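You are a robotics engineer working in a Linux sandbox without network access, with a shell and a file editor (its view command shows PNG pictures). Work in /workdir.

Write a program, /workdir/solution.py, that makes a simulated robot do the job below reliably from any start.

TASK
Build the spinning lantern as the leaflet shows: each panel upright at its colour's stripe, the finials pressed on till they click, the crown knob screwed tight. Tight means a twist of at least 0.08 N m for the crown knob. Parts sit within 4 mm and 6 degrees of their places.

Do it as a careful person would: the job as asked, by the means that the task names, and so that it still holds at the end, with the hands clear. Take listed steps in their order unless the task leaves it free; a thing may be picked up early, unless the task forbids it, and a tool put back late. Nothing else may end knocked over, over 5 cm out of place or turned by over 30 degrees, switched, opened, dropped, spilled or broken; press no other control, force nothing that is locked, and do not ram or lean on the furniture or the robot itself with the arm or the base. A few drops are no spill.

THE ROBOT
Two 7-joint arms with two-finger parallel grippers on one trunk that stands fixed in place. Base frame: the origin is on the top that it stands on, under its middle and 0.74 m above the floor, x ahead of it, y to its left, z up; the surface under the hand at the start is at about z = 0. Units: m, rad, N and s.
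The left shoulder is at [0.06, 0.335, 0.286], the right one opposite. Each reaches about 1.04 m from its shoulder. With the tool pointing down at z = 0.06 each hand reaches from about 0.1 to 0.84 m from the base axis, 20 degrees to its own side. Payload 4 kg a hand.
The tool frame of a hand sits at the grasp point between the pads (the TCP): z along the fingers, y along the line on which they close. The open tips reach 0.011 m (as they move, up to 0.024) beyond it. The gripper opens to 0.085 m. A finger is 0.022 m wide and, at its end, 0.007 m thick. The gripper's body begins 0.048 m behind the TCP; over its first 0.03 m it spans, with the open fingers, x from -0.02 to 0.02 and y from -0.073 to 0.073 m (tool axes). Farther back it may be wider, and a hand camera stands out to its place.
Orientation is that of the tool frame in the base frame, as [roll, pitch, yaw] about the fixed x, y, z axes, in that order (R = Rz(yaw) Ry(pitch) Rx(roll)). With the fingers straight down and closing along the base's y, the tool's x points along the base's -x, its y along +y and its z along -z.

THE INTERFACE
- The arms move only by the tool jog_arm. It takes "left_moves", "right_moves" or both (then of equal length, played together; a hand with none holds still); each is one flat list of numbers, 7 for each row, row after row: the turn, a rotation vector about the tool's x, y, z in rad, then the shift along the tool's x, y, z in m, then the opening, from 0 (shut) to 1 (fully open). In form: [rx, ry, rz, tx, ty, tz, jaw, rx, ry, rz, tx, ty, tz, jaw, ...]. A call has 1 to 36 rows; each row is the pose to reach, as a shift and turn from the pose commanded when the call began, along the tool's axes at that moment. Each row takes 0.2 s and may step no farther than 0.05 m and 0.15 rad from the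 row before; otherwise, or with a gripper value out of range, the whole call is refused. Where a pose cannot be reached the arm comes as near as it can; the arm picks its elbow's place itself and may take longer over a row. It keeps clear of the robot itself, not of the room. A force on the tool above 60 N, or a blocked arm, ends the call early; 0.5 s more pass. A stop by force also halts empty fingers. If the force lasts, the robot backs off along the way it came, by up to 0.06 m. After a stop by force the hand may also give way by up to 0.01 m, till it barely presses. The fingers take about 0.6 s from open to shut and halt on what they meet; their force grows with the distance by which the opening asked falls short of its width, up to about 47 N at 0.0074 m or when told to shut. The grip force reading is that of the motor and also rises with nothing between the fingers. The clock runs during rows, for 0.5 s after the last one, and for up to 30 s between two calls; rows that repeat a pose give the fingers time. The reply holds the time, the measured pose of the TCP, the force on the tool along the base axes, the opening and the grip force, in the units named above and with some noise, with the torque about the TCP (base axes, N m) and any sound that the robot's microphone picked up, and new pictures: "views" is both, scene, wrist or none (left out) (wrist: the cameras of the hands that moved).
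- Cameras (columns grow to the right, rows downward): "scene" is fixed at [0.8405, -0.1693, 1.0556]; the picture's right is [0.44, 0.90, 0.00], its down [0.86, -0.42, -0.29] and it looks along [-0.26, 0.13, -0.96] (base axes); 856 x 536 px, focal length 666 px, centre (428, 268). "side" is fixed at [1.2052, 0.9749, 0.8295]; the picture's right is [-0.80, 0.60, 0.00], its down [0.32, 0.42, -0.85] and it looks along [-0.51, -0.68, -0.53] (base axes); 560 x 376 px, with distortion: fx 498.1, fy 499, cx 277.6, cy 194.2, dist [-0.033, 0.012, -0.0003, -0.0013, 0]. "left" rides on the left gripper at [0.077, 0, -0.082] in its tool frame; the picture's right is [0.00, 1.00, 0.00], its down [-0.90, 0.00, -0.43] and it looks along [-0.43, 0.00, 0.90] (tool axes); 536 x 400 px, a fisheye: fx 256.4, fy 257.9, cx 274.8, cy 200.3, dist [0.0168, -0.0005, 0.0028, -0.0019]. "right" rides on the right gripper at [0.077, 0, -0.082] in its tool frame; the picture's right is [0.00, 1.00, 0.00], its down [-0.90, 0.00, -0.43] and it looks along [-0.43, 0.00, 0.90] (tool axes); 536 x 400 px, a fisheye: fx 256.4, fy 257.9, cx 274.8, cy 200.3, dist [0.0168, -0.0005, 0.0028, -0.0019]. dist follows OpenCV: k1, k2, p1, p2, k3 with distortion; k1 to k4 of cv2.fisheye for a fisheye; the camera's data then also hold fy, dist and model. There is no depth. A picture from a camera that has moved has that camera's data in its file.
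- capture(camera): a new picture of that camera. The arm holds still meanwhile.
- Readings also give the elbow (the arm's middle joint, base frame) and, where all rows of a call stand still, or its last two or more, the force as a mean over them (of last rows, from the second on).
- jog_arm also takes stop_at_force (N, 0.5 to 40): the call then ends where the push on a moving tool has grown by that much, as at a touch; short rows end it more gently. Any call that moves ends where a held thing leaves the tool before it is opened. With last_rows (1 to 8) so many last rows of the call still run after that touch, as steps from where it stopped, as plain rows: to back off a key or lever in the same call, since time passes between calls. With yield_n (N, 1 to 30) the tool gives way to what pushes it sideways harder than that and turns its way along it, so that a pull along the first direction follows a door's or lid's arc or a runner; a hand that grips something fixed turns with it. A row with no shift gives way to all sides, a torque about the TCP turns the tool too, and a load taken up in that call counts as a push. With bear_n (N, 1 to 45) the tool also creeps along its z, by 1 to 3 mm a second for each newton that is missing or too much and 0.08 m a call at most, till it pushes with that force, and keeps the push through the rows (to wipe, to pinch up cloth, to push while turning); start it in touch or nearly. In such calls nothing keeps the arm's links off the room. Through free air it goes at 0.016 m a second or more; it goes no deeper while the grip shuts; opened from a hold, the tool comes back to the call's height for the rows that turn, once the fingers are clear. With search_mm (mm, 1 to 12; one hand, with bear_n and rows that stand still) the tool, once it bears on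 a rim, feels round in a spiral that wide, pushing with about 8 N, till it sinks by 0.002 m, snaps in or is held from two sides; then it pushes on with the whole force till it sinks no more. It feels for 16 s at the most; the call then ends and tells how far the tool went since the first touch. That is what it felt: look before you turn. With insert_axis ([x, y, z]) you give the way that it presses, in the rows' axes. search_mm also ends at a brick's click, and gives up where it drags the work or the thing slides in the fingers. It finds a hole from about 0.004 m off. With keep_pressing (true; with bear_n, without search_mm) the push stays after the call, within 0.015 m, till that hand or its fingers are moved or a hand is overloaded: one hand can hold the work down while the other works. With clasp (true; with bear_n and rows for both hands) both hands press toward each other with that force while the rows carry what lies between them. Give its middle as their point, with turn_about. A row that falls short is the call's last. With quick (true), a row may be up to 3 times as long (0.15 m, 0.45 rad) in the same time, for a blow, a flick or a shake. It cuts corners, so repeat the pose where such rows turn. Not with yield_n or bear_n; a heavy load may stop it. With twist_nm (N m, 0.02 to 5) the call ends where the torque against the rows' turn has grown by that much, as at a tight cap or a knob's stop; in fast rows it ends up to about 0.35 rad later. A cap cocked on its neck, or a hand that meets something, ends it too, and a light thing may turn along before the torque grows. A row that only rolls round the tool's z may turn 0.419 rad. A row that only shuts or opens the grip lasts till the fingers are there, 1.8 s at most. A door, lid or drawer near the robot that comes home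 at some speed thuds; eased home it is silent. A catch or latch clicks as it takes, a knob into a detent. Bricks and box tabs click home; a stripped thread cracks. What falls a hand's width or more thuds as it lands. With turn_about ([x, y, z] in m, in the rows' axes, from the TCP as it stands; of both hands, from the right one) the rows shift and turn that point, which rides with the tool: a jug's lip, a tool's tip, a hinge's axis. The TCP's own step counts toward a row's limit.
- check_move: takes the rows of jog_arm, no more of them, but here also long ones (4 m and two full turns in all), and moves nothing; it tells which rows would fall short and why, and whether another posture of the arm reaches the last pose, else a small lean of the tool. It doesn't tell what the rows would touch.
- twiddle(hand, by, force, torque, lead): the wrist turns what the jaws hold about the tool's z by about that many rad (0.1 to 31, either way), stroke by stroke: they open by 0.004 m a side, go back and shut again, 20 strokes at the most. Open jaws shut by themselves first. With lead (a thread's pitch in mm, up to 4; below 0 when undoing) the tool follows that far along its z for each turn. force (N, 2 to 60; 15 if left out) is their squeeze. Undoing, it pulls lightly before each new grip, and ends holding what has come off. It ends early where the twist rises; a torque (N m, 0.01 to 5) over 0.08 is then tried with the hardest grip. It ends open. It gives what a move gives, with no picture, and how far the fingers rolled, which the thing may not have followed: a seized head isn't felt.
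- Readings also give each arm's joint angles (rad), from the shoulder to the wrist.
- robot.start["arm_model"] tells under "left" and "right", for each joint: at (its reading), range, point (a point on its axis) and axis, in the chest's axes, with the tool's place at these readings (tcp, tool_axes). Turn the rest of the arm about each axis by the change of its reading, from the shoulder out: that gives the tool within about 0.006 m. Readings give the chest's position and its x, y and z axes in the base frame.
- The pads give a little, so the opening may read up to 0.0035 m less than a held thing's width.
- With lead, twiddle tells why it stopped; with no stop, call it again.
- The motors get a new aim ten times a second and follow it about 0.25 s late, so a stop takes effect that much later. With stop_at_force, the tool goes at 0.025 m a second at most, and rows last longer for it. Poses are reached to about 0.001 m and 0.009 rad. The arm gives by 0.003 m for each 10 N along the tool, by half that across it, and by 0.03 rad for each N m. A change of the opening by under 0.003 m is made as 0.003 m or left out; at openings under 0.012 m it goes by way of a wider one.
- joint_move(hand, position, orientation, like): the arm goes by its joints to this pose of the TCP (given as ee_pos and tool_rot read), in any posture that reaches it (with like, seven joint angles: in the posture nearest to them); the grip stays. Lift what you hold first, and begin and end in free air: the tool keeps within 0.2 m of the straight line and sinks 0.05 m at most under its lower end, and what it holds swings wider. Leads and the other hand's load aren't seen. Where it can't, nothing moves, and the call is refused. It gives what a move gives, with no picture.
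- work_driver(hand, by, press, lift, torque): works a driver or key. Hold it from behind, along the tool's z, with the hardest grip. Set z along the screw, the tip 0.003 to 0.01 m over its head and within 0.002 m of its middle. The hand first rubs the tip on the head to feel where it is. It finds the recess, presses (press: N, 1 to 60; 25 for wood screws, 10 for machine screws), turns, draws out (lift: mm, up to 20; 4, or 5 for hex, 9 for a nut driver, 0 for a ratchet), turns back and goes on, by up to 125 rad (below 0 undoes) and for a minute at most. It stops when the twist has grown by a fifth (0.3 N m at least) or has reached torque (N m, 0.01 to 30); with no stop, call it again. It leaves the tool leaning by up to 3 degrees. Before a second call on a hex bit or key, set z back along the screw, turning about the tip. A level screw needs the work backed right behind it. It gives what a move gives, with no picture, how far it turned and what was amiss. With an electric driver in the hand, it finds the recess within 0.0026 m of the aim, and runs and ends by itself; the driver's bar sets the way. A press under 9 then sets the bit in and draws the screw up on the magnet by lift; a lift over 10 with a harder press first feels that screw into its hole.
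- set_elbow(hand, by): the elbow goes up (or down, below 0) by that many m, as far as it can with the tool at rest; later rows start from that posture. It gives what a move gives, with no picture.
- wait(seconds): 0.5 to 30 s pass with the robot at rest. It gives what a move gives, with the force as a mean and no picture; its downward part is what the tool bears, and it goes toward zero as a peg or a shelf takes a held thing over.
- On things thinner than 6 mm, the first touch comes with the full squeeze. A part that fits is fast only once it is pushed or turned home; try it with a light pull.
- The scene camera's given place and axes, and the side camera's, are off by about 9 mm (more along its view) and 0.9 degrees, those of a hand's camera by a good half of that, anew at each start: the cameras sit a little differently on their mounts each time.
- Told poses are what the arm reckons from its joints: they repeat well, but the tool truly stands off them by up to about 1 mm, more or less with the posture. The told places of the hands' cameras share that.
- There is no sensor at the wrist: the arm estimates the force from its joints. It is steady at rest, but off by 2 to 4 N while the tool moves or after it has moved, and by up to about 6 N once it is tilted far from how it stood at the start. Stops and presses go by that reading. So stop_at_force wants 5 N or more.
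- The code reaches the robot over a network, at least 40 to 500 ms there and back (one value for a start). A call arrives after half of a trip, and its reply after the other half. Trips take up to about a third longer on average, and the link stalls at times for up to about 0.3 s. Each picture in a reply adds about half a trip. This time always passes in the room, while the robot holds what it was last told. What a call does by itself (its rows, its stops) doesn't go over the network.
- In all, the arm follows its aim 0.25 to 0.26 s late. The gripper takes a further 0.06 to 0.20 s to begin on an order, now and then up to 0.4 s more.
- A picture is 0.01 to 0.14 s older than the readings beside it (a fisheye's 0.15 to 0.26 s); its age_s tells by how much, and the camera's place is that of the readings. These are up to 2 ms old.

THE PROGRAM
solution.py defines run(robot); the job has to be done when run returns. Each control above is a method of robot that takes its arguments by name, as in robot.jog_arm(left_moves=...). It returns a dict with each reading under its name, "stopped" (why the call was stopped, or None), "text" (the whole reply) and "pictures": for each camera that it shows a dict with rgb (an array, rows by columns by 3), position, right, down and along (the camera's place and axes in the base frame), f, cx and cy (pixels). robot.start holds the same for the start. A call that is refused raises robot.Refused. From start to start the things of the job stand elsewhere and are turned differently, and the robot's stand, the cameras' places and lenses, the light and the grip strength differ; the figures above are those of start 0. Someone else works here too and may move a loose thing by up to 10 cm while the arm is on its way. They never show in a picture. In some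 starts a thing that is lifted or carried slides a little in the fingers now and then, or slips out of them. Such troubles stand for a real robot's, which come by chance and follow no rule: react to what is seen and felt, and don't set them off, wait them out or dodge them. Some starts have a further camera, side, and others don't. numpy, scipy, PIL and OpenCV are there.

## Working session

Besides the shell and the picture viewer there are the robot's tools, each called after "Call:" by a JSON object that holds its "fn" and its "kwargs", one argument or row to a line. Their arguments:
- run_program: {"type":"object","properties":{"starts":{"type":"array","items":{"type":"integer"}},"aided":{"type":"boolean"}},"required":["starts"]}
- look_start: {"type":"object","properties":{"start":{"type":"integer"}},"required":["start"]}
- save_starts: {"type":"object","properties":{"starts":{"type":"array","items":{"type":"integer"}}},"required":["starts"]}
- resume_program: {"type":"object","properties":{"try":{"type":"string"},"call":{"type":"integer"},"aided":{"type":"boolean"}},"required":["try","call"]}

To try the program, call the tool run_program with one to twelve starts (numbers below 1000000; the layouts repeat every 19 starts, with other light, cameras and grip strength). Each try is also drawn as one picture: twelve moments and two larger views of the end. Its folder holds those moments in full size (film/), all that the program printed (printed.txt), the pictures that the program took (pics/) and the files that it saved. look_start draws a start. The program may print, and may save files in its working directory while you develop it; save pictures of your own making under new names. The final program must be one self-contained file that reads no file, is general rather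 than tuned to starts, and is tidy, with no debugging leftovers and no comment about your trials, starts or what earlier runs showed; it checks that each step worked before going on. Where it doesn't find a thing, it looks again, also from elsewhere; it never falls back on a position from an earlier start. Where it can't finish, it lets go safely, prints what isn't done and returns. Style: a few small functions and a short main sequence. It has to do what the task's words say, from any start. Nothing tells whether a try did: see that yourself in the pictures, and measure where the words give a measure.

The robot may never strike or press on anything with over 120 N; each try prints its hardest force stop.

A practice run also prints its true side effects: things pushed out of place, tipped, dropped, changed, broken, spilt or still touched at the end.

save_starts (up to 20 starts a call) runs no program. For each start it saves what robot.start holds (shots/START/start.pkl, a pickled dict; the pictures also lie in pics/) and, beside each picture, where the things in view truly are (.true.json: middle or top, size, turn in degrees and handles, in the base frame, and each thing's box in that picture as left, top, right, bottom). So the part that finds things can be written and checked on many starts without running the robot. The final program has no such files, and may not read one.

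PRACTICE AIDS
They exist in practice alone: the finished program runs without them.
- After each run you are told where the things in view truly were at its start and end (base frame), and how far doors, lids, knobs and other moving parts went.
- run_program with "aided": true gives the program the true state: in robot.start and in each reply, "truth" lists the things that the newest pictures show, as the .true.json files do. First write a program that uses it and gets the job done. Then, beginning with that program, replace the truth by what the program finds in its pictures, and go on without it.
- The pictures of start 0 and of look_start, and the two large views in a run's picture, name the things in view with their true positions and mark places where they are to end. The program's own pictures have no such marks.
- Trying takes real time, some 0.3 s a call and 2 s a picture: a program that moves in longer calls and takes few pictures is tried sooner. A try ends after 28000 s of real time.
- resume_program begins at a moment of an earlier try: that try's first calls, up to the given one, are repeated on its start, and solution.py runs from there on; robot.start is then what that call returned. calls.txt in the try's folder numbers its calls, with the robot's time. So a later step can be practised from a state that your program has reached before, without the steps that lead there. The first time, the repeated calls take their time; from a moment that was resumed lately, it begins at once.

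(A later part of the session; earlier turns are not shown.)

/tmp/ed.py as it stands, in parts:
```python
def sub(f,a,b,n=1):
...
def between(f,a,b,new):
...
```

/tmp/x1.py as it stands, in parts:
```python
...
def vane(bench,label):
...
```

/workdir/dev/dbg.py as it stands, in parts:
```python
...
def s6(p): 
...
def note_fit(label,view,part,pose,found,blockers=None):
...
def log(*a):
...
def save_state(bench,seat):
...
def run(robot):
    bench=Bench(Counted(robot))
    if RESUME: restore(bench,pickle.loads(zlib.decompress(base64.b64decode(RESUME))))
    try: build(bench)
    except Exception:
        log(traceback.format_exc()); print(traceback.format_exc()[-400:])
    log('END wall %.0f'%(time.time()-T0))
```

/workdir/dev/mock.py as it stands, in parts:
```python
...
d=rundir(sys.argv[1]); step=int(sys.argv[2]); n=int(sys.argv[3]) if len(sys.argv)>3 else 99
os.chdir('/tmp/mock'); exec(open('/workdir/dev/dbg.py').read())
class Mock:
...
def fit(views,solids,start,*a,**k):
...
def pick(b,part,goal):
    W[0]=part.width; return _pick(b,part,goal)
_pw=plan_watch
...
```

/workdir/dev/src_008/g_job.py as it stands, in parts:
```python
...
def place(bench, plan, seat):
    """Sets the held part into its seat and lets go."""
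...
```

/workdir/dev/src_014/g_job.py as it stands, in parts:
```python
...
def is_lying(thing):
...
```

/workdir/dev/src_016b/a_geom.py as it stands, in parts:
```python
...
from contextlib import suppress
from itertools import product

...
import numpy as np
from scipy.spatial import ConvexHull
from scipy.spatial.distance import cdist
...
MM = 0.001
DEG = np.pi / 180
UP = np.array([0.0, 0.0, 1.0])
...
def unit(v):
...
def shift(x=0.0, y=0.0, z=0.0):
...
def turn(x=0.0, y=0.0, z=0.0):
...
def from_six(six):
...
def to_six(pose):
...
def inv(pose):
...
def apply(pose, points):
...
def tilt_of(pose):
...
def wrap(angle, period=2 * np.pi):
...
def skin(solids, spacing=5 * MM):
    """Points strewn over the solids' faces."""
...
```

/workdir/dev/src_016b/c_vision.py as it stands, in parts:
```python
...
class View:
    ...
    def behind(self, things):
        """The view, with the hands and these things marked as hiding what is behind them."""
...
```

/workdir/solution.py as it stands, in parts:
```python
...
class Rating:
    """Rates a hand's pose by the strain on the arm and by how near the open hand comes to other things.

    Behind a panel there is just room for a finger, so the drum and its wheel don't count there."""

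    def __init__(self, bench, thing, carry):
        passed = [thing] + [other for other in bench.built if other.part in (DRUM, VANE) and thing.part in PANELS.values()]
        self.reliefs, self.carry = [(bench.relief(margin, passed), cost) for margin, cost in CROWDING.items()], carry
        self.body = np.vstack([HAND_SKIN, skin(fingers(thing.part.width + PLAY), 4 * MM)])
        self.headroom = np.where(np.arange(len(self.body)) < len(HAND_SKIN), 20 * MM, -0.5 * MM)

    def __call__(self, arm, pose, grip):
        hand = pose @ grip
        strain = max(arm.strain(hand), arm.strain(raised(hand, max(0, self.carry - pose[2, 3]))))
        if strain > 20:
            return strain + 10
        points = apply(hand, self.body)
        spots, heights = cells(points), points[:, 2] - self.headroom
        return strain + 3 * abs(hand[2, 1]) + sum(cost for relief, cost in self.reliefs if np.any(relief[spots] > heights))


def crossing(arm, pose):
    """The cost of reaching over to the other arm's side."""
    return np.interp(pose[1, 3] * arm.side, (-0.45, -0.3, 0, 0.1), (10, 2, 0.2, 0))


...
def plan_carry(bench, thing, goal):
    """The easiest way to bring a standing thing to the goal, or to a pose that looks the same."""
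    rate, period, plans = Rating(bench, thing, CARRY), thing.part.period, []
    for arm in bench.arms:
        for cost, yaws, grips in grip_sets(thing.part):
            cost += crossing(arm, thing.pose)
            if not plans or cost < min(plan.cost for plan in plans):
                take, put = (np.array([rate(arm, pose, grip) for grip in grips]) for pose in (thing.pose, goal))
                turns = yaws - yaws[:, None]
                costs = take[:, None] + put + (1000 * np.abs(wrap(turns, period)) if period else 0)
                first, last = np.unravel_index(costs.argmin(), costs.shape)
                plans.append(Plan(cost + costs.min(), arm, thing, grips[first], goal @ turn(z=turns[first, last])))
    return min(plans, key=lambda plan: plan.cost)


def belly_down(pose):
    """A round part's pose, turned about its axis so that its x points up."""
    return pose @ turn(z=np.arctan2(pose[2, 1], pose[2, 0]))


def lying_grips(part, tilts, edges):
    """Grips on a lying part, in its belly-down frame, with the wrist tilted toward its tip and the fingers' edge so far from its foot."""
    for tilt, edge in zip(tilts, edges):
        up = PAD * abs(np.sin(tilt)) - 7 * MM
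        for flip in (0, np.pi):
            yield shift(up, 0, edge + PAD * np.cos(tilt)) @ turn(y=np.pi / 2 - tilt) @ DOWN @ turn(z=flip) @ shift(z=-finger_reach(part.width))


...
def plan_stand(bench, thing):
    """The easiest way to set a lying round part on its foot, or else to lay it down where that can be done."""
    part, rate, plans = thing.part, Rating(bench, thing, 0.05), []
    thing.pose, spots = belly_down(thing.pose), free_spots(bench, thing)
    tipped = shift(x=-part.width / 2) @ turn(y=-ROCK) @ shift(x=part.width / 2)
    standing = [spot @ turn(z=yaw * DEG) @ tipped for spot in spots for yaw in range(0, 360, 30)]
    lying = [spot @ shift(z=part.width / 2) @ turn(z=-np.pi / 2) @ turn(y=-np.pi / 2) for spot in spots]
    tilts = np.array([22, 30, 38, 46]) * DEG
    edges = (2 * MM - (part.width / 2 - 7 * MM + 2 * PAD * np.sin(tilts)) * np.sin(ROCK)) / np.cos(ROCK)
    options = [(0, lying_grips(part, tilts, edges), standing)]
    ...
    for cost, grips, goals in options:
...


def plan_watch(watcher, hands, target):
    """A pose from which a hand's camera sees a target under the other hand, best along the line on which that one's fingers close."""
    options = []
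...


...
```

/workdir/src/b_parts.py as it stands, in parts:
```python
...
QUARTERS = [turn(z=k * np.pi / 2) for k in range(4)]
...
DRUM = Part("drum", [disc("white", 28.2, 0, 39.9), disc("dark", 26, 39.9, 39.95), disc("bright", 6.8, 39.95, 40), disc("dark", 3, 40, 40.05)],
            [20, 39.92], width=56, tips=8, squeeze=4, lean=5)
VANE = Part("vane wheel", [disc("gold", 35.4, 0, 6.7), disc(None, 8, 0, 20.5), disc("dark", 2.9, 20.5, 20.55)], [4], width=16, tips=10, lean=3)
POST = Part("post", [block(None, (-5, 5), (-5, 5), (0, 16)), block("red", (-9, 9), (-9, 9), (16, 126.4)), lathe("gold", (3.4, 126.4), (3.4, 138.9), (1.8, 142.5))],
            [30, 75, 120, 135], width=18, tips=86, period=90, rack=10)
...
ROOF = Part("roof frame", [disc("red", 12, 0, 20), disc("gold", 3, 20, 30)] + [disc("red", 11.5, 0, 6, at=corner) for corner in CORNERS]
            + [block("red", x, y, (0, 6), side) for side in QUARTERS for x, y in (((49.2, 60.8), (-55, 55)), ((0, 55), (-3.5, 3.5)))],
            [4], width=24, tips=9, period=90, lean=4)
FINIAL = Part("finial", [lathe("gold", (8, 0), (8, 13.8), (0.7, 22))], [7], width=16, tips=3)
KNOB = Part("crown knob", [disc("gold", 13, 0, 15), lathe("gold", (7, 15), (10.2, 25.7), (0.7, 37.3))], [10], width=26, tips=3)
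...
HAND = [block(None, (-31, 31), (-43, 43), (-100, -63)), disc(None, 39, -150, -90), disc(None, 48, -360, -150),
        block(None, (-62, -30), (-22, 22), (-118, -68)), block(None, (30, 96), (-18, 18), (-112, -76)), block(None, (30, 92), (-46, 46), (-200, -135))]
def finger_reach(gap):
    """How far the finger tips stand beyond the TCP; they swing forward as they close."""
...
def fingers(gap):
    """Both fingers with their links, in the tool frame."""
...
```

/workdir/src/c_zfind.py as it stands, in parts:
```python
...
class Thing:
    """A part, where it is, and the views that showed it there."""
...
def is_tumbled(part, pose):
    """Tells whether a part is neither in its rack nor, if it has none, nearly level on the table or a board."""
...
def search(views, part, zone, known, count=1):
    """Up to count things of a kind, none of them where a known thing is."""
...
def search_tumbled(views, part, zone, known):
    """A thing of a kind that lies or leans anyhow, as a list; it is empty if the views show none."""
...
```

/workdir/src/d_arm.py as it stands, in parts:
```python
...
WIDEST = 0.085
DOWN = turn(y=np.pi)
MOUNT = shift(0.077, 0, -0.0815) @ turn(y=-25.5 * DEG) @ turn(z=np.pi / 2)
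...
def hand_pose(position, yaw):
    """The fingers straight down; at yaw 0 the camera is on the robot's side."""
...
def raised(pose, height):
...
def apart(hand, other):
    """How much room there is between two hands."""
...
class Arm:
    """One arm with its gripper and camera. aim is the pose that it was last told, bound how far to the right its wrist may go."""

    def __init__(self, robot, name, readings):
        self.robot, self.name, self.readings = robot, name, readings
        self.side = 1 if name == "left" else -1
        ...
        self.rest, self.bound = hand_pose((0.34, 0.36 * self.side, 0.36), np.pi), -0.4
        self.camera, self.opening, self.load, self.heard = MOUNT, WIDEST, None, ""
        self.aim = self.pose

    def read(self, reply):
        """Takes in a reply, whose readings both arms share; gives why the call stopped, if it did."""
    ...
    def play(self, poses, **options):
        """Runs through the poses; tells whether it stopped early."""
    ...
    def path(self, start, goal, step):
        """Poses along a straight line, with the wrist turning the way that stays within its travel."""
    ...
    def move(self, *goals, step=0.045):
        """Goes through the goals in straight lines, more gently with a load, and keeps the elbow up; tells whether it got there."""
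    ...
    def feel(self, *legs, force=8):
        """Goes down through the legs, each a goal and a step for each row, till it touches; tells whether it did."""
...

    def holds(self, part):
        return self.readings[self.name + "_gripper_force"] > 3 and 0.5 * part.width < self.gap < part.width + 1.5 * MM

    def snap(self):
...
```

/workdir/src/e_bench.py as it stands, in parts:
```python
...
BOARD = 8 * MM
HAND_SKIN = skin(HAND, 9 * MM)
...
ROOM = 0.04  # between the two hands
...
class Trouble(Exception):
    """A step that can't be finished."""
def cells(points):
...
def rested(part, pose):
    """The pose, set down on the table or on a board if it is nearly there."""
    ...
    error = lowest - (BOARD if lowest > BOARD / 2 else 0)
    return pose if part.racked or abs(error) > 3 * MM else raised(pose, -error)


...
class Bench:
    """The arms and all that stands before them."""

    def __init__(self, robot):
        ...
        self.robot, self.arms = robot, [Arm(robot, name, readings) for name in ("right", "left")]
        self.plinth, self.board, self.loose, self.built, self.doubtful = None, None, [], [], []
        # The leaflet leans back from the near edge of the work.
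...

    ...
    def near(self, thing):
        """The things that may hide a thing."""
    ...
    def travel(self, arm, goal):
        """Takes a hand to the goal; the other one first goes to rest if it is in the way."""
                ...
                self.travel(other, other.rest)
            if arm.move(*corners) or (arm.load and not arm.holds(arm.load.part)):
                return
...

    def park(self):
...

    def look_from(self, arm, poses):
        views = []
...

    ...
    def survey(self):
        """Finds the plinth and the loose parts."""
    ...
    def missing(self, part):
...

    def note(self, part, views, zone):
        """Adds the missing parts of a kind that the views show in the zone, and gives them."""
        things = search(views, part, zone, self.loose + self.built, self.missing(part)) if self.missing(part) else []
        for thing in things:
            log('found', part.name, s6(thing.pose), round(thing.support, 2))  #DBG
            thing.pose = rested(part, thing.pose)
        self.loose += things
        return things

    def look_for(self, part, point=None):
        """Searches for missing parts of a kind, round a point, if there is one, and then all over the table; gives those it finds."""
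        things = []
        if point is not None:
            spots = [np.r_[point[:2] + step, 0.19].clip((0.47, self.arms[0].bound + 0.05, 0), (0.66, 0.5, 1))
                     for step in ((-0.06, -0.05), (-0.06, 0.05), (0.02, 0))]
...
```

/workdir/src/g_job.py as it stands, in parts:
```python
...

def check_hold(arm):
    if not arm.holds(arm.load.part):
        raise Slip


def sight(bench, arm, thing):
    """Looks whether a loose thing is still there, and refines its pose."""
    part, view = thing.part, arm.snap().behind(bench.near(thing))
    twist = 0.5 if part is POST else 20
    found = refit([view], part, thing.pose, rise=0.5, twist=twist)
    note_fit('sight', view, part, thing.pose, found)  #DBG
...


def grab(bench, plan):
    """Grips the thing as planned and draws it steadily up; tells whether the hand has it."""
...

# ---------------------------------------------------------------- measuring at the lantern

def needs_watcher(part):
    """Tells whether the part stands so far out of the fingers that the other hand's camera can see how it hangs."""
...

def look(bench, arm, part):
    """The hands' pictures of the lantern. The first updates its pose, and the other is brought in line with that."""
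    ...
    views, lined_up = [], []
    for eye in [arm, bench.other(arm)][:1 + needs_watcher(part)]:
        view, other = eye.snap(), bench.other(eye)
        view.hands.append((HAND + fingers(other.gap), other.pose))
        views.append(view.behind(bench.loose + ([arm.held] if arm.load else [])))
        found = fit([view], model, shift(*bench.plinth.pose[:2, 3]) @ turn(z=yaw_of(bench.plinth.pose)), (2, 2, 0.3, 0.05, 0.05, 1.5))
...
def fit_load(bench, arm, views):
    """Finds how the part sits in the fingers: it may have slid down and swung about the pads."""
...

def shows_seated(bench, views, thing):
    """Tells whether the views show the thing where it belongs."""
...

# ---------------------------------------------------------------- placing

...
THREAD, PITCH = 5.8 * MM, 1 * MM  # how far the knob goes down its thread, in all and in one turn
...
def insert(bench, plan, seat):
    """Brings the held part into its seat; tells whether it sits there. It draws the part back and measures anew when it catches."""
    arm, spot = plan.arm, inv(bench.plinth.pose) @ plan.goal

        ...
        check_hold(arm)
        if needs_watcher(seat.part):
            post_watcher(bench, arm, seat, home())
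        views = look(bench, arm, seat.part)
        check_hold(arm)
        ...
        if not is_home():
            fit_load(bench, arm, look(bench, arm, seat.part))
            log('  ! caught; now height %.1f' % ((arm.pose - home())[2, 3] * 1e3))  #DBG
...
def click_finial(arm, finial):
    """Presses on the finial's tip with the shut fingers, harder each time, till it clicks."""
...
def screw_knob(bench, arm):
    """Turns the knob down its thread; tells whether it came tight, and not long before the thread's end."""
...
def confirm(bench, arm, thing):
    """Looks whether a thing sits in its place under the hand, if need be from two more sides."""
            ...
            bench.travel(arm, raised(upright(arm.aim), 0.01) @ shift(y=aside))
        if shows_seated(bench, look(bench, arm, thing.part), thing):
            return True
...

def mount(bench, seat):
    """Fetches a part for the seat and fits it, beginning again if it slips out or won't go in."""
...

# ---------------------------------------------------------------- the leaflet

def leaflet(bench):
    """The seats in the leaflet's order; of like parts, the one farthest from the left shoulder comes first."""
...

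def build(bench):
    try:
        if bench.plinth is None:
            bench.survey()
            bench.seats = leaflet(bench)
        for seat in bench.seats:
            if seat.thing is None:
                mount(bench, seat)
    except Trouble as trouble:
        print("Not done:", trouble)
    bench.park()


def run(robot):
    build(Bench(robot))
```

```bash
cd /workdir; cat > src/f_plan.py <<'E'


# ---------------------------------------------------------------- planning a grip

PAD = 11 * MM  # half a finger's width
PINCH = 8 * MM  # from the finger tips to the middle of the grip
PLAY = 12 * MM  # by which the fingers open wider than a part
CROWDING = {0: 10, 2 * MM: 6, 4 * MM: 1.5, 8 * MM: 0.5, 14 * MM: 0.15}  # the cost of coming so near to another thing
AWKWARD = 8  # the cost from which a grip is not worth having
CARRY = 0.17  # the height at which a part passes over all others
ROCK = 18 * DEG  # from this tilt a small round part rocks onto its foot by itself


class Grip:
    """A hand's pose in a part's frame, the span of the part between its fingers, and what speaks against it.

    Where shutting the fingers swings the part into line, hold is the hand's pose in its frame afterwards."""

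    def __init__(self, pose, span, cost=0.0, opening=None, hold=None):
        self.pose, self.span, self.cost = pose, span, cost
        self.opening, self.hold = opening or span + PLAY, pose if hold is None else hold


class Plan:
    """Which arm takes a thing with which grip, and the thing's pose at the goal."""

    def __init__(self, cost, arm, thing, grip, goal=None):
        self.cost, self.arm, self.thing, self.grip, self.goal = cost, arm, thing, grip, goal


def cheapest(plans):
    return min(plans, key=lambda plan: plan.cost, default=None)


@cache
def hand_skin(opening):
    """Points on a hand that is open by so many mm, and the headroom that each of them needs."""
    points = skin(fingers(opening * MM), 4 * MM)
    return np.vstack([HAND_SKIN, points]), np.repeat([20 * MM, -0.5 * MM], [len(HAND_SKIN), len(points)])


class Rating:
    """Rates a hand's pose by the strain on the arm and by how near the open hand comes to other things.

    Behind a panel there is just room for a finger, so the drum and its wheel don't count there."""

    def __init__(self, bench, thing, carry):
        passed = [thing] + [other for other in bench.built if other.part in (DRUM, VANE) and thing.part.flat]
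        self.reliefs, self.carry = [(bench.relief(margin, passed), cost) for margin, cost in CROWDING.items()], carry
        self.blocked = bench.blocked

    def __call__(self, arm, pose, grip):
        hand = pose @ grip.pose
        strain = max(arm.strain(hand), arm.strain(raised(hand, max(0, self.carry - pose[2, 3]))))
        if strain > 20 or hand[2, 2] > 0.2:
            return strain + 30
        body, headroom = hand_skin(round(grip.opening / MM))
        points = apply(hand, body)
        spots, heights = cells(points), points[:, 2] - headroom
        repeats = sum(np.linalg.norm((hand - old)[:3, 3]) < 0.02 and abs(hand[:3, 1] @ old[:3, 1]) > 0.95 for old in self.blocked)
        return strain + 3 * abs(hand[2, 1]) + 4 * repeats + sum(cost for relief, cost in self.reliefs if np.any(relief[spots] > heights))


def crossing(arm, pose):
    """The cost of reaching over to the other arm's side."""
    return np.interp(pose[1, 3] * arm.side, (-0.45, -0.3, 0, 0.1), (10, 2, 0.2, 0))


def from_tips(tips, gap):
    """The pose of a hand that is open by the gap and points down the z of a frame between its finger tips."""
    return tips @ DOWN @ shift(z=-finger_reach(gap))


def grip_sets(part):
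    """The proper grips, leaning about the line on which the fingers close, as lists that differ in their yaw alone. A deep grip is the safer one."""
    yaws = np.array([90, 270] if part.flat else range(0, 360, 90 if part is POST else 15)) * DEG
    for lean in np.array([0] if part is KNOB else [0, 10, -10, 20, -20, 30, -30, 40, -40]) * DEG:
        for aside, higher in product((21 * MM, -21 * MM), (0, 7 * MM, 19 * MM)) if part.flat else [(0, 0)]:
            tips = shift(aside - PINCH * np.sin(lean), 0, part.tips + higher + PAD * abs(np.sin(lean))) @ turn(y=lean)
            cost = (lean / (30 * DEG)) ** 2 * (1.3 if lean > 0 else 1) + 60 * higher
            yield yaws, [Grip(from_tips(turn(z=yaw) @ tips, part.width), part.width, cost) for yaw in yaws]


def plan_carry(bench, thing, goal):
    """The easiest way to bring a standing thing to the goal, or to a pose that looks the same."""
    rate, period, plans = Rating(bench, thing, CARRY), thing.part.period, []
    for arm, (yaws, grips) in product(bench.arms, grip_sets(thing.part)):
        cost = grips[0].cost + crossing(arm, thing.pose)
        if not plans or cost < cheapest(plans).cost:
            take, put = (np.array([rate(arm, pose, grip) for grip in grips]) for pose in (thing.pose, goal))
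            turns = yaws - yaws[:, None]
            costs = take[:, None] + put + (1000 * np.abs(wrap(turns, period)) if period else 0)
            first, last = np.unravel_index(costs.argmin(), costs.shape)
            plans.append(Plan(cost + costs.min(), arm, thing, grips[first], goal @ turn(z=turns[first, last])))
    return cheapest(plans)


def plan_watch(watcher, hands, target):
    """A pose from which a hand's camera sees a target under the other hand, best along the line on which that one's fingers close."""
    options = []
    for bearing, distance, height, side in product(np.arange(30, 151, 15) * DEG * watcher.side, (0.2, 0.24, 0.28), (0.15, 0.22), (1, -1)):
        out, height = np.array([np.cos(bearing), np.sin(bearing), 0]), height + max(0, 0.12 - target[2])
        roll = turn(x=side * (np.arctan2(distance, height) - 33 * DEG))
        pose = hand_pose(target + out * distance + UP * height, bearing - side * np.pi / 2) @ roll @ shift(-0.037, 0, 0.0815)
        crowding = np.interp(min(apart(pose, hand) for hand in hands), (ROOM, 1.5 * ROOM), (20, 0)) + np.interp(pose[0, 3], (0.33, 0.38), (5, 0))
        options.append((watcher.strain(pose) + crowding + 5 * np.hypot(distance, height) - 3 * min(0.85, abs(out @ hands[-1][:3, 1])), pose))
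    return min(options, key=lambda option: option[0])[1]


# ---------------------------------------------------------------- planning for round parts that lie

def belly_down(pose):
    """A round part's pose, turned about its axis so that its x points up."""
    return pose @ turn(z=np.arctan2(pose[2, 1], pose[2, 0]))


def lying_grips(part, tilts, edges, cost=0.0):
    """Grips on a lying part, in its belly-down frame, with the wrist tilted toward its tip and the fingers' edge so far from its foot."""
    for (tilt, edge), flip in product(zip(tilts, edges), QUARTERS[::2]):
        tips = shift(PAD * abs(np.sin(tilt)) - 7 * MM, 0, edge + PAD * np.cos(tilt)) @ turn(y=np.pi / 2 - tilt) @ flip
        yield Grip(from_tips(tips, part.width), part.width, cost)


def crosswise_grips(part):
    """Narrow grips from above on a lying part, at any angle to it, for where there is no room at its sides."""
    for yaw, aside in product(range(0, 360, 15), (0, 6 * MM, -6 * MM)):
        tips = shift(-7 * MM, 0, part.slices[0]) @ turn(y=np.pi / 2) @ turn(z=yaw * DEG)
        across = apply(inv(tips), part.bulk.points)[:, 1]
        span, cost = np.ptp(across), 4.5 + abs(np.sin(2 * yaw * DEG)) + 60 * abs(aside)
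        yield Grip(from_tips(tips @ shift(aside, across.min() + span / 2), span), span, cost, span + 7 * MM)


def free_spots(bench, thing):
    """The nearest places on the boards with room for a part, else the place under it."""
    relief = bench.relief(24 * MM + thing.part.size.max() / 2, [thing])
    spots = np.array([(x, y, BOARD) for x in np.arange(0.46, 0.66, 0.03) for y in np.arange(-0.4, 0.55, 0.03)])
    spots = spots[(relief[cells(spots)] < BOARD + MM) & (cv2.erode(bench.ground, np.ones((25, 25)))[cells(spots)] > BOARD - MM)]
    spots = spots[np.linalg.norm(spots - thing.middle, axis=1).argsort()[:12]]
    return [shift(*spot) for spot in spots] or [shift(*thing.middle[:2], bench.relief(2 * MM, [thing])[cells(thing.skin)].max())]


def plan_stand(bench, thing):
    """The easiest way to set a lying round part on its foot, or else to lay it down where that can be done."""
    part, rate, plans = thing.part, Rating(bench, thing, 0.05), []
    thing.pose, spots = belly_down(thing.pose), free_spots(bench, thing)
    tipped = shift(x=-part.width / 2) @ turn(y=-ROCK) @ shift(x=part.width / 2)
    standing = [spot @ turn(z=yaw * DEG) @ tipped for spot in spots for yaw in range(0, 360, 30)]
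    lying = [spot @ shift(z=part.width / 2) @ turn(z=-np.pi / 2) @ turn(y=-np.pi / 2) for spot in spots]
    tilts = np.array([22, 30, 38, 46]) * DEG
    edges = (2 * MM - (part.width / 2 - 7 * MM + 2 * PAD * np.sin(tilts)) * np.sin(ROCK)) / np.cos(ROCK)
    options = [(lying_grips(part, tilts, edges), standing), (crosswise_grips(part), lying)]
    options += [(lying_grips(part, np.arange(-30, 31, 15) * DEG, [edge] * 5, 2.5 + 100 * edge), lying) for edge in (-3 * MM, 2 * MM, 6 * MM)]
    for grips, goals in options:
        takes = [(grip.cost + crossing(arm, thing.pose) + rate(arm, thing.pose, grip), arm, grip) for grip, arm in product(grips, bench.arms)]
        for take, arm, grip in sorted(takes, key=lambda take: take[0])[:4]:
            plans += [Plan(take + crossing(arm, goal) + rate(arm, goal, grip), arm, thing, grip, goal) for goal in goals]
    return cheapest(plans)


# ---------------------------------------------------------------- planning for long parts that have fallen

def edge_grips(thing, slants):
    """Grips on a panel's edges. At a slant, one finger reaches under the edge and the other meets the upper face."""
    part = thing.part
    middle = QUARTERS[0 if thing.pose[2, 0] > 0 else 2] @ shift(z=part.size[2] / 2)
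    for way, along, slant, depth, flip in product(range(4), (0, 30, -30), slants, np.array([4.5, 6, 9, 14, 25]) * MM, QUARTERS[1::2]):
        edge = middle @ turn(x=way * np.pi / 2) @ shift(0, along * MM, part.size[2 - way % 2] / 2)
        hold = from_tips(edge @ shift(z=-depth) @ flip, part.width)
        cost = (0, 0.7, 1.4, 0.7)[way] + abs(along) / 100 + 0.008 / depth + (slant / (55 * DEG)) ** 2
        opening = 3 * MM + (part.width + 2 * MM + depth * np.sin(slant)) / np.cos(slant)
        tips = edge @ shift(x=-part.width / 2) @ turn(y=slant) @ shift(opening / 2 - 3 * MM, 0, -depth) @ flip
        if opening < 0.06:
            yield Grip(from_tips(tips, opening), part.width, cost, opening, hold) if slant else Grip(hold, part.width, cost)


def rod_grips(part):
    """Grips across the thick stretch of a post or spindle, with the fingers' corners so far past its axis."""
    span, heights, turns = (part.width, (55, 40, 70), 4) if part is POST else (10 * MM, (36, 24), 12)
    for yaw, lean, height, past in product(range(turns), (90, 70, 110, 50, 130), heights, np.array([4, 7.5, 14]) * MM):
        for sign in (1, -1):
            slope = sign * lean * DEG
            tips = turn(z=2 * np.pi * yaw / turns) @ shift(sign * (PAD * abs(np.cos(slope)) - past), 0, height * MM) @ turn(y=slope)
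            yield Grip(from_tips(tips, span), span, 0.7 + 2 * np.cos(slope) ** 2 + abs(height - heights[0]) / 40 + 0.004 / past)


def makeshift_grips(thing, slants=(0,)):
    """All the grips that hold a long part, whether or not it can be fitted with them."""
    proper = [grip for _, grips in grip_sets(thing.part) for grip in grips]
    return proper + list(edge_grips(thing, np.array(slants) * DEG) if thing.part.flat else rod_grips(thing.part))


def plan_salvage(bench, thing, pose):
    """The easiest grip on a fallen part that lies at the pose."""
    rate, grips = Rating(bench, thing, 0.12), makeshift_grips(Thing(thing.part, pose), (0, 25, 42, 55, 65, 73))
    return cheapest(Plan(grip.cost + crossing(arm, pose) + rate(arm, pose, grip), arm, thing, grip) for grip, arm in product(grips, bench.arms))


def plan_drag(bench, thing):
    """How to drag a panel that lies flat, by a finger on its middle, till an edge stands out where it can be gripped."""
    relief, firm = bench.relief(4 * MM, [thing]), cv2.erode(bench.ground, np.ones((13, 13)))
    normal = thing.pose[:3, 0] * np.sign(thing.pose[2, 0])
    level = shift(*thing.middle) @ turn(*np.cross(normal, UP)) @ shift(*-thing.middle) @ thing.pose
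    rate, plans = Rating(bench, thing, 0), []
    for bearing, distance in product(np.arange(0, 360, 45) * DEG, np.arange(0.025, 0.19, 0.025)):
        step = apply(turn(z=bearing), (distance, 0, 0))
        swept = np.vstack([thing.skin + share * step for share in np.linspace(0, 1, 8)])
        swept = swept[thing.part.bulk.distance(apply(inv(thing.pose), swept)) > 5 * MM]
        height = firm[cells(np.array([thing.middle + step]))][0]
        goal = shift(*step[:2], height + thing.part.width / 2 - thing.middle[2]) @ level
        overhang = np.mean(bench.ground[cells(apply(goal, thing.part.skin))] < height - 6 * MM)
        if overhang > 0.1 and np.all(relief[cells(swept)] < swept[:, 2] + 3 * MM):
            cost = plan_salvage(bench, thing, goal).cost + 8 * distance
            for arm, yaw in product(bench.arms, range(0, 360, 45)):
                grip = Grip(inv(thing.pose) @ from_tips(shift(*thing.middle + normal * 1.5 * MM) @ turn(z=yaw * DEG), 0), 0, opening=MM)
                ease = max(rate(arm, pose, grip) for pose in (thing.pose, shift(*step) @ thing.pose))
                plans.append(Plan(cost + ease + crossing(arm, goal), arm, thing, grip, goal))
    return cheapest(plans)


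def plan_fitting(bench, arm, goal):
    """How well the part in a hand can be brought to the goal as it is held."""
    part, grip, rate = arm.load.part, Grip(inv(arm.load.pose), arm.span), Rating(bench, arm.held, CARRY)
    depth = part.size[2] - apply(grip.pose, (0, 0, finger_reach(arm.span)))[2]
    cost = AWKWARD * (depth < 12 * MM or tilt_of(grip.pose @ DOWN) > 43 * DEG)
    goals = [goal @ turn(z=yaw) for yaw in np.arange(0, 6.2, part.period or 15 * DEG)]
    return cheapest(Plan(cost + rate(arm, goal, grip), arm, arm.held, grip, goal) for goal in goals)


def plan_handover(bench, giver, goal, meetings=None):
    """The other hand's grip on a held part, if it can be one that suits the goal, and the part's pose as it changes hands."""
    taker, held, rate = bench.other(giver), giver.held, Rating(bench, giver.held, 0)
    own, at_goal = Grip(inv(giver.load.pose), giver.span), Rating(bench, held, CARRY)
    options = [(AWKWARD + grip.cost, grip) for grip in makeshift_grips(held)]
    for _, grips in grip_sets(held.part):
        ease = min(at_goal(taker, goal, grip) for grip in grips)
        options += [(ease + grip.cost, grip) for grip in grips]
    fist = cKDTree(apply(own.pose, hand_skin(round(own.opening / MM))[0]))
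    roomy = (option for option in sorted(options, key=lambda option: option[0])
             if fist.query(apply(option[1].pose, hand_skin(round(option[1].opening / MM))[0]), distance_upper_bound=12 * MM)[0].min() > 12 * MM)
    meetings = meetings or [shift(0.52, bench.board[1, 3] + aside, 0.25) @ turn(x=-giver.side * lean * DEG) @ turn(z=yaw * DEG) @ DOWN @ giver.load.pose
                            for aside, lean, yaw in product((0.15, 0.25), (15, 45, 75), range(0, 360, 45))]
    offers = [(rate(giver, pose, own), pose) for pose in meetings]
    return cheapest(Plan(cost + offer + rate(taker, pose, grip) + 3 * max(0, (pose @ grip.pose)[1, 2] * taker.side + 0.3), taker, held, grip, pose)
                    for cost, grip in islice(roomy, 60) for offer, pose in offers)
E
cat > /tmp/e2.py <<'E'
exec(open('/tmp/ed.py').read())
sub('src/a_geom.py','from itertools import product','from functools import cache\nfrom itertools import islice, product')
sub('src/a_geom.py','from scipy.spatial import ConvexHull','from scipy.spatial import ConvexHull, cKDTree')
# arm
sub('src/d_arm.py','''    """One arm with its gripper and camera. aim is the pose that it was last told, bound how far to the right its wrist may go."""''',
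'''    """One arm with its gripper and camera.

    aim is the pose that it was last told and bound how far to the right its wrist may go. Its load is given in the tool frame;
    span is how much of it lies between the fingers, and source where it stood."""''')
sub('src/d_arm.py','''        self.camera, self.opening, self.load, self.heard = MOUNT, WIDEST, None, ""
        self.aim = self.pose
''','''        self.aim, self.opening, self.camera, self.heard = self.pose, WIDEST, MOUNT, ""
        self.load, self.span, self.source = None, 0, None
''')
sub('src/d_arm.py','''    def holds(self, part):
        return self.readings[self.name + "_gripper_force"] > 3 and 0.5 * part.width < self.gap < part.width + 1.5 * MM
''','''    def take(self, part, span):
        """Shuts the fingers on so wide a span of a part; tells whether they hold it."""
        self.span = span
        self.grip(min(span, part.width) - part.squeeze)
        return self.holds()

    def holds(self):
        return self.readings[self.name + "_gripper_force"] > 3 and 0.5 * self.span < self.gap < self.span + 1.5 * MM
''')
sub('src/e_bench.py','not arm.holds(arm.load.part)','not arm.holds()')
sub('src/e_bench.py','''    return pose if part.racked or abs(error) > 3 * MM else raised(pose, -error)''','''    return pose if abs(error) > 3 * MM or (part.racked and not is_tumbled(part, pose)) else raised(pose, -error)''')
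sub('src/e_bench.py','''    """The arms and all that stands before them."""''','''    """The arms and all that stands before them. doubtful are parts that may be in their seats, blocked the poses that a hand could not get down to."""''')
sub('src/e_bench.py','''self.loose, self.built, self.doubtful = None, None, [], [], []''','''self.loose, self.built, self.doubtful, self.blocked = None, None, [], [], [], []''')
between('src/e_bench.py','    def note(self','    def look_for','''    def note(self, part, views, zone):
        """Adds the missing parts of a kind that the views show in the zone, and gives them. Once the work is under way, one may have fallen."""
        known, count = self.loose + self.built, self.missing(part)
        things = search(views, part, zone, known, count) if count else []
        if count and not things and self.board is not None:
            things = search_tumbled(views, part, zone, known)
        for thing in things:
            log('found', part.name, s6(thing.pose), round(getattr(thing, 'support', 0), 2))  #DBG
            thing.pose = rested(part, thing.pose)
        self.loose += things
        return things

''')
sub('src/e_bench.py','np.r_[point[:2] + step, 0.19]','np.r_[point[:2] + step, 0.21]')
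between('src/g_job.py','def check_hold','def sight','''def check_hold(arm):
    if not arm.holds():
        raise Slip


def has_fallen(thing):
    return thing.part.racked and is_tumbled(thing.part, thing.pose)


''')
sub('src/g_job.py','''    twist = 0.5 if part is POST else 20
''','''    twist = 0.5 if part is POST else 20
''')
between('src/g_job.py','def grab(','# ---------------------------------------------------------------- measuring','''def gripped(arm, part, pose, grip):
    """The load of a hand that was to grip a part at the pose. The fingers centre and square it, but only across the line on which they close."""
    error = to_six(inv(arm.pose) @ pose @ grip.pose) * (1, 0, 1, 0, 1, 0)
    return Thing(part, from_six(error) @ inv(grip.hold))


def grab(bench, plan):
    """Grips the thing as planned and draws it steadily up; tells whether the hand has it."""
    arm, thing, part, grip = plan.arm, plan.thing, plan.thing.part, plan.grip
    hand = thing.pose @ grip.pose
    back = unit(UP - hand[2, 1] * hand[:3, 1])
    clear = shift(*back * (min(thing.skin[:, 2].max() - apply(hand, skin(fingers(grip.span)))[:, 2].min(), 0.06) + 20 * MM)) @ hand
    arm.move(clear)
    arm.feel((hand, 5 * MM))
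    if arm.pose[2, 3] - hand[2, 3] > 2.5 * MM:
        bench.blocked.append(hand)
    elif arm.take(part, grip.span) or grip.hold is not grip.pose:
        load = gripped(arm, part, thing.pose, grip)
        clear = raised(hand, 0.11) if has_fallen(thing) else clear
        arm.move(clear, step=(4 if has_fallen(thing) else 8) * MM)
        if arm.holds():
            arm.load, arm.source = load, None if has_fallen(thing) else thing.pose
            bench.loose.remove(thing)
            return True
    log('  ! grab failed')  #DBG
    arm.grip(grip.opening)
    arm.move(clear, step=0.02)
    return False


def let_go(arm, away=np.zeros(3)):
    """Opens the fingers a little and draws them up off the part, keeping away from what is close behind it."""
    rise = arm.held.skin[:, 2].max() - apply(arm.pose, skin(fingers(arm.span)))[:, 2].min() + 25 * MM
    if away.any():
        arm.move(shift(*away * 0.8 * MM) @ arm.aim)
    arm.opening, arm.load = max(arm.span + (9.2 if arm.load.part.flat else 11) * MM, 12.2 * MM), None
    arm.grip(arm.opening)
    aside = shift(*away * 2 * MM) @ arm.aim
    arm.move(aside, raised(aside, rise), step=0.02)


def set_down(bench, arm, goal):
    """Sets the held part down outside the lantern."""
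    part, hand = arm.load.part, goal @ inv(arm.load.pose)
    bench.travel(arm, raised(hand, 0.02))
    check_hold(arm)
    arm.feel((raised(hand, 8 * MM), 5 * MM), (raised(hand, -4 * MM), 1.5 * MM), force=6)
    log('   stood at %.1f' % ((arm.pose - hand)[2, 3] * 1e3))  #DBG
    let_go(arm)
    if abs(tilt_of(goal) - ROCK) < DEG:
        goal = shift(*apply(goal, (-part.width / 2, 0, 0)) + unit(goal[:3, 0] * (1, 1, 0)) * part.width / 2)
    bench.loose.append(Thing(part, goal))


def put_back(bench, arm):
    """Sets the held part down where it stood, or else on a free spot as it hangs."""
    held = arm.held
    aside = shift(*free_spots(bench, held)[0][:3, 3] - (*held.middle[:2], held.skin[:, 2].min())) @ held.pose
    set_down(bench, arm, aside if arm.source is None else arm.source)


def drag(bench, thing):
    """Drags a panel that lies flat to where it can be gripped, if there is such a place; tells whether there was."""
    plan = plan_drag(bench, thing) if thing.part.flat and abs(thing.pose[2, 0]) > 0.97 else None
    if plan:
        arm, hand, step = plan.arm, thing.pose @ plan.grip.pose, (Thing(thing.part, plan.goal).middle - thing.middle) * (1, 1, 0)
        log('DRAG', arm.name, 'cost %.2f' % plan.cost, step * 1e3)  #DBG
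        arm.opening = 0
        bench.travel(arm, raised(hand, 0.03))
        arm.feel((raised(hand, 6 * MM), 5 * MM), (raised(hand, -8 * MM), 1.5 * MM), force=6)
        arm.play(arm.path(arm.aim, shift(*step) @ arm.aim, 6 * MM), bear_n=6)
        arm.move(raised(arm.aim, 0.04))
        bench.loose.remove(thing)
        bench.look_for(thing.part, thing.middle + step)
    return bool(plan)


def plan_pick(bench, things, goal):
    """Long parts that have fallen come first, as they may be in the way, and small ones that lie come last."""
    for thing in things:
        thing.pose = belly_down(thing.pose) if is_lying(thing.pose) and not thing.part.period else thing.pose
    return (cheapest(plan_salvage(bench, thing, thing.pose) for thing in things if has_fallen(thing))
            or cheapest(plan_carry(bench, thing, goal) for thing in things if not is_lying(thing.pose))
            or cheapest(plan_stand(bench, thing) for thing in things))


def pick(bench, part, goal):
    """Takes a part of the kind in the way that suits the goal, righting it first if it lies; gives the plan."""
    fresh = []
    for _ in range(10):
        plan = plan_pick(bench, [thing for thing in bench.loose if thing.part is part] or bench.look_for(part), goal)
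        if not plan:
            raise Trouble(f"no {part.name} was found")
        arm, thing = plan.arm, plan.thing
        log('PICK', part.name, arm.name, 'cost %.2f' % plan.cost, 'grip', s6(plan.grip.pose), 'open %.0f own %.1f' % (plan.grip.opening * 1e3, plan.grip.cost), 'hold', s6(plan.grip.hold), 'at', s6(thing.pose), 'goal', plan.goal is not None and s6(plan.goal))  #DBG
        if has_fallen(thing) and plan.cost > 1.5 * AWKWARD:
            if drag(bench, thing):
                continue
            if plan.cost > 3 * AWKWARD:
                raise Trouble(f"the {part.name} lies where it can't be gripped")
        arm.opening = plan.grip.opening
        bench.travel(arm, raised(thing.pose @ plan.grip.pose, 0.045 if is_lying(thing.pose) else part.size[2] - part.tips + 0.03))
        if not sight(bench, arm, thing) and thing not in fresh:
            log('  ! not sighted')  #DBG
            bench.loose.remove(thing)
            fresh = bench.look_for(part, thing.middle)
            continue
        fresh = []
        if grab(bench, plan):
            if has_fallen(thing):
                return regrip(bench, arm, goal)
            if not is_lying(thing.pose):
                return plan
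            set_down(bench, arm, plan.goal)
    raise Trouble(f"the {part.name} could not be picked up")


# ---------------------------------------------------------------- passing a fallen part from hand to hand

def find_load(bench, arm):
    """Has the other hand look how a part sits in the fingers, from a rough guess."""
    watcher, held = bench.other(arm), arm.held
    bench.travel(watcher, plan_watch(watcher, [arm.aim], held.middle))
    views = [bench.snap(eye).behind(bench.loose + bench.built) for eye in (arm, watcher)]
    check_hold(arm)
    pads = arm.pose @ shift(z=finger_reach(arm.gap) - PINCH)
    starts = [pads @ shift(aside, 0, out) @ turn(y=swing * DEG) @ inv(pads) @ held.pose
              for aside, out, swing in product((0, -0.012, 0.012), (0, 0.012), (0, -8, 8, -18, 18, -30, 30))]
    best = max((fit(views, held.part.solids, start, (6, 0.5, 6, 1, 6, 1), (10, 7, 4, 3), pads) for start in starts), key=lambda found: found.support)
    found = fit(views, held.part.solids, best.pose, (3, 0.5, 3, 1, 3, 1), (3, 2, 2), pads)
    for view in views: note_fit('shown', view, held.part, held.pose, found)  #DBG
    log('   in hand change', s6(inv(pads) @ found.pose @ inv(held.pose) @ pads))  #DBG
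    if found.support > 0.35:
        arm.load.pose = inv(arm.pose) @ found.pose


def hand_over(bench, giver, plan):
    """Passes the load to the other hand; gives the arm that has it afterwards."""
    taker, held = plan.arm, giver.held
    hand, taker.opening = held.pose @ plan.grip.pose, plan.grip.opening + 4 * MM
    log('HANDOVER to', taker.name, 'cost %.2f' % plan.cost, 'grip', s6(plan.grip.pose), 'hand', s6(hand @ DOWN))  #DBG
    bench.travel(taker, hand @ shift(z=-0.12))
    taker.move(hand @ shift(z=-0.07))
    if not taker.play(taker.path(taker.aim, hand, 5 * MM), stop_at_force=8) and taker.take(held.part, plan.grip.span):
        taker.load, taker.source, giver.load = gripped(taker, held.part, held.pose, plan.grip), None, None
        giver, taker = taker, giver
    taker.grip(taker.span + PLAY)
    taker.move(taker.aim @ shift(z=-0.09), step=0.015)
    check_hold(giver)
    return giver


def regrip(bench, arm, goal):
    """Passes a part that was picked up anyhow from hand to hand, till one holds it as the goal needs; gives the plan."""
    for _ in range(5):
        plan = plan_handover(bench, arm, goal)
        bench.travel(arm, plan.goal @ inv(arm.load.pose))
        check_hold(arm)
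        find_load(bench, arm)
        if plan_fitting(bench, arm, goal).cost > AWKWARD:
            plan = plan_handover(bench, arm, goal, [arm.held.pose])
            arm = hand_over(bench, arm, plan) if plan.cost < 2 * AWKWARD else arm
        plan = plan_fitting(bench, arm, goal)
        log('   fitting cost %.2f' % plan.cost)  #DBG
        if plan.cost <= AWKWARD:
            return plan
    raise Trouble(f"the {plan.thing.part.name} could not be taken the right way up")


''')
sub('src/g_job.py','''        view, other = eye.snap(), bench.other(eye)
        view.hands.append((HAND + fingers(other.gap), other.pose))
        views.append''','''        view = bench.snap(eye)
        views.append''')
sub('src/e_bench.py','''    def look_from(self''','''    def snap(self, arm):
        """A hand's picture, with the other hand marked as hiding what is behind it."""
        view, other = arm.snap(), self.other(arm)
        view.hands.append((HAND + fingers(other.gap), other.pose))
        return view

    def look_from(self''')
between('src/g_job.py','def shows_seated','# ---------------------------------------------------------------- placing','''def is_seated(thing, pose):
    """Tells whether a thing that was found at the pose is where it belongs."""
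    error = inv(thing.pose) @ pose
    return np.linalg.norm(error[:3, 3]) < 3.5 * MM and tilt_of(error) < 5 * DEG


def shows_seated(bench, views, thing):
    found = fit([view.behind(bench.near(thing)) for view in views], thing.part.solids, thing.pose, (1.5, 1.5, 1.5, 1.5, 1.5, 2))
    for view in views: note_fit('placed', view, thing.part, thing.pose, found)  #DBG
    return found.support > 0.4 and found.count > 12 and is_seated(thing, found.pose)


''')
between('src/g_job.py','def mount(','# ---------------------------------------------------------------- the leaflet','''def is_in_place(bench, arm, thing, felt):
    """Tells whether a part that the hand has let go sits in its place. If that can't be seen, and it lies nowhere else, the feel counts."""
    spot, bench.doubtful = arm.pose[:3, 3], [thing]
    seen = confirm(bench, arm, thing)
    strays = [] if seen else bench.look_for(thing.part, spot)
    bench.doubtful = []
    for stray in strays:
        if is_seated(thing, stray.pose):
            bench.loose.remove(stray)
            return True
    return seen or (felt and not strays)


def centre_vane(bench, vane):
    """A brush of the fingers can leave the spindle leaning in its hole; this draws it upright by the vane wheel's hub."""
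    for _ in range(3):
        plan = plan_carry(bench, vane, vane.pose)
        arm, arm.opening = plan.arm, plan.grip.opening
        bench.travel(arm, raised(vane.pose @ plan.grip.pose, 0.07))
        view = look(bench, arm, watched=False)[0].behind(bench.near(vane))
        found = fit([view], VANE.solids, vane.pose, (5, 5, 0.3, 1, 1, 1), (12, 9, 6, 4, 3, 2, 2))
        note_fit('vane', view, VANE, vane.pose, found)  #DBG
        offset, hand = (found.pose - vane.pose)[:2, 3], vane.pose @ plan.grip.pose
        if found.support < 0.4 or np.linalg.norm(offset) < 2.5 * MM:
            return
        arm.move(shift(*offset, 0.03) @ hand)
        if not arm.feel((shift(*offset) @ hand, 5 * MM)) and arm.take(VANE, VANE.width):
            arm.move(hand, step=2 * MM)
        arm.grip(plan.grip.opening)
        arm.move(raised(arm.aim, 0.04), step=0.02)
    print("Not done: the spindle leans")


def mount(bench, seat):
    """Fetches a part for the seat and fits it, beginning again if it slips out or won't go in."""
    save_state(bench, seat)  #DBG
    part = seat.part
    for _ in range(5):
        fast = False
        try:
            plan = pick(bench, part, bench.plinth.pose @ seat.pose)
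            arm = plan.arm
            if not insert(bench, plan, seat):
                log('  ! put back')  #DBG
                put_back(bench, arm)
                continue
            fast = part is not KNOB or screw_knob(bench, arm)
            let_go(arm, (bench.plinth.pose @ seat.pose)[:3, 0] * part.flat)
        except Slip:
            arm = next(arm for arm in bench.arms if arm.load)
            log('SLIP', part.name, s6(arm.pose))  #DBG
            arm.load = None
            arm.grip(arm.span + PLAY)
        screwed = part is KNOB and fast
        thing = Thing(part, raised(bench.plinth.pose @ seat.pose, -THREAD * screwed))
        if screwed or is_in_place(bench, arm, thing, fast):
            seat.thing = thing
            bench.built.append(thing)
            if part is FINIAL and not click_finial(arm, thing):
                print("Not done: a finial did not click")
            if part is KNOB and not fast:
                print("Not done: the crown knob is not tight")
            return
    raise Trouble(f"the {part.name} could not be fitted")


''')
sub('src/g_job.py','def look(bench, arm, part):','def look(bench, arm, watched):')
sub('src/g_job.py','[:1 + needs_watcher(part)]','[:1 + watched]')
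sub('src/g_job.py','views = look(bench, arm, seat.part)','views = look(bench, arm, watched)')
sub('src/g_job.py','fit_load(bench, arm, look(bench, arm, seat.part))','fit_load(bench, arm, look(bench, arm, watched))')
sub('src/g_job.py','        if needs_watcher(seat.part):\n','        if watched:\n')
sub('src/g_job.py','arm, spot = plan.arm, inv(bench.plinth.pose) @ plan.goal','arm, spot, watched = plan.arm, inv(bench.plinth.pose) @ plan.goal, needs_watcher(seat.part)')
sub('src/g_job.py','look(bench, arm, thing.part), thing)','look(bench, arm, needs_watcher(thing.part)), thing)')
between('src/g_job.py','def build(',None,'''def build(bench):
    if bench.plinth is None:  #DBG
        bench.survey()
        bench.seats = leaflet(bench)
    for seat in bench.seats:
        if seat.thing is not None: continue  #DBG
        if seat.part is ROOF:
            centre_vane(bench, next(thing for thing in bench.built if thing.part is VANE))
        mount(bench, seat)


def clear_hands(bench):
    for arm in bench.arms:
        if arm.load:
            with suppress(Slip):
                put_back(bench, arm)
            arm.load = None
    bench.park()


def run(robot):
    bench = Bench(robot)
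    for job in (build, clear_hands):
        try:
            job(bench)
        except (Trouble, robot.Refused) as trouble:
            print("Not done:", trouble)
''')
sub('dev/dbg.py','''    try: build(bench)
    except Exception:
        log(traceback.format_exc()); print(traceback.format_exc()[-400:])
''','''    for job in (build,clear_hands):
        try: job(bench)
        except Trouble as t: print('Not done:',t); log('TROUBLE',t)
        except Exception:
            log(traceback.format_exc()); print(traceback.format_exc()[-400:])
''')
sub('src/f_plan.py','''    thing.pose, spots = belly_down(thing.pose), free_spots(bench, thing)
''','''    spots = free_spots(bench, thing)
''')
E
python3 /tmp/e2.py; dev/build.sh dev/dbg.py; sed -i 's/return _pick(b,part,goal)/return _pick(b,part,goal)/' dev/mock.py; time python3 dev/mock.py 16:50 0 20 2>&1 | grep -v watch | tail -30; grep -c . /tmp/mock/log.txt; grep PICK /tmp/mock/log.txt | cut -c1-60
```

```text
1770 solution.py
tea light cpu 0.7 sim 24
tea light cpu 0.6 sim 23
spindle cpu 1.8 sim 33
drum cpu 1.4 sim 34
vane wheel cpu 1.2 sim 23
post cpu 2.2 sim 33
post cpu 2.3 sim 28
post cpu 2.4 sim 26
post cpu 2.7 sim 26
blue panel cpu 3.4 sim 39
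green panel cpu 3.5 sim 36
yellow panel cpu 3.8 sim 40
red panel cpu 4.2 sim 43
roof frame cpu 3.8 sim 34
finial cpu 3.6 sim 36
finial cpu 3.9 sim 34
finial cpu 5.1 sim 60
finial cpu 5.4 sim 78
crown knob cpu 3.7 sim 72
458
PICK tea light right cost 1.44 grip [-3.8 3.8 36.0 | 157.2 -
PICK tea light right cost 1.71 grip [-7.8 0.0 36.0 | 173.9 -
PICK spindle left cost 0.18 grip [0.0 0.0 92.5 | 166.3 68.9 
PICK drum right cost 0.34 grip [-0.0 -2.0 29.3 | -122.0 -122
PICK vane wheel right cost 0.33 grip [0.0 0.0 34.5 | 173.9 4
PICK post left cost 0.18 grip [-2.8 0.0 111.9 | 179.3 -0.0 1
PICK post left cost 0.04 grip [0.0 -0.0 110.4 | -180.0 0.0 0
PICK post left cost 0.03 grip [0.0 -0.0 110.4 | -180.0 0.0 0
PICK post left cost 0.03 grip [0.0 -0.0 110.4 | -180.0 0.0 0
PICK blue panel right cost 0.56 grip [-0.0 -18.1 87.0 | 122.
PICK green panel right cost 0.62 grip [-0.0 -18.1 87.0 | 122
PICK yellow panel right cost 1.53 grip [-0.0 -18.1 87.0 | 12
PICK red panel right cost 1.56 grip [-0.0 -15.4 94.7 | 116.4
PICK roof frame left cost 0.13 grip [2.7 -0.7 34.7 | -176.5 
PICK finial left cost 0.26 grip [0.0 -0.0 27.5 | -166.3 68.9
PICK finial left cost 0.19 grip [0.0 -0.0 27.5 | -155.9 90.0
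PICK finial left cost 1.83 grip [17.9 -0.0 21.9 | 166.9 -0.0
PICK finial left cost 0.15 grip [0.0 -0.0 27.5 | -180.0 0.0 
PICK finial left cost 2.24 grip [17.5 0.0 8.0 | -0.0 -90.0 -
PICK finial left cost 0.32 grip [19.1 0.0 21.1 | -0.0 -128.0
PICK finial left cost 0.15 grip [0.0 -0.0 27.5 | -180.0 0.0 
PICK crown knob left cost 2.25 grip [19.0 -0.0 1.4 | 109.6 -
PICK crown knob left cost 0.22 grip [17.6 0.0 19.9 | -0.0 -1
PICK crown knob left cost 0.00 grip [0.0 -0.0 27.0 | -180.0 
real	0m48.736s
user	0m55.747s
sys	0m1.016s
```

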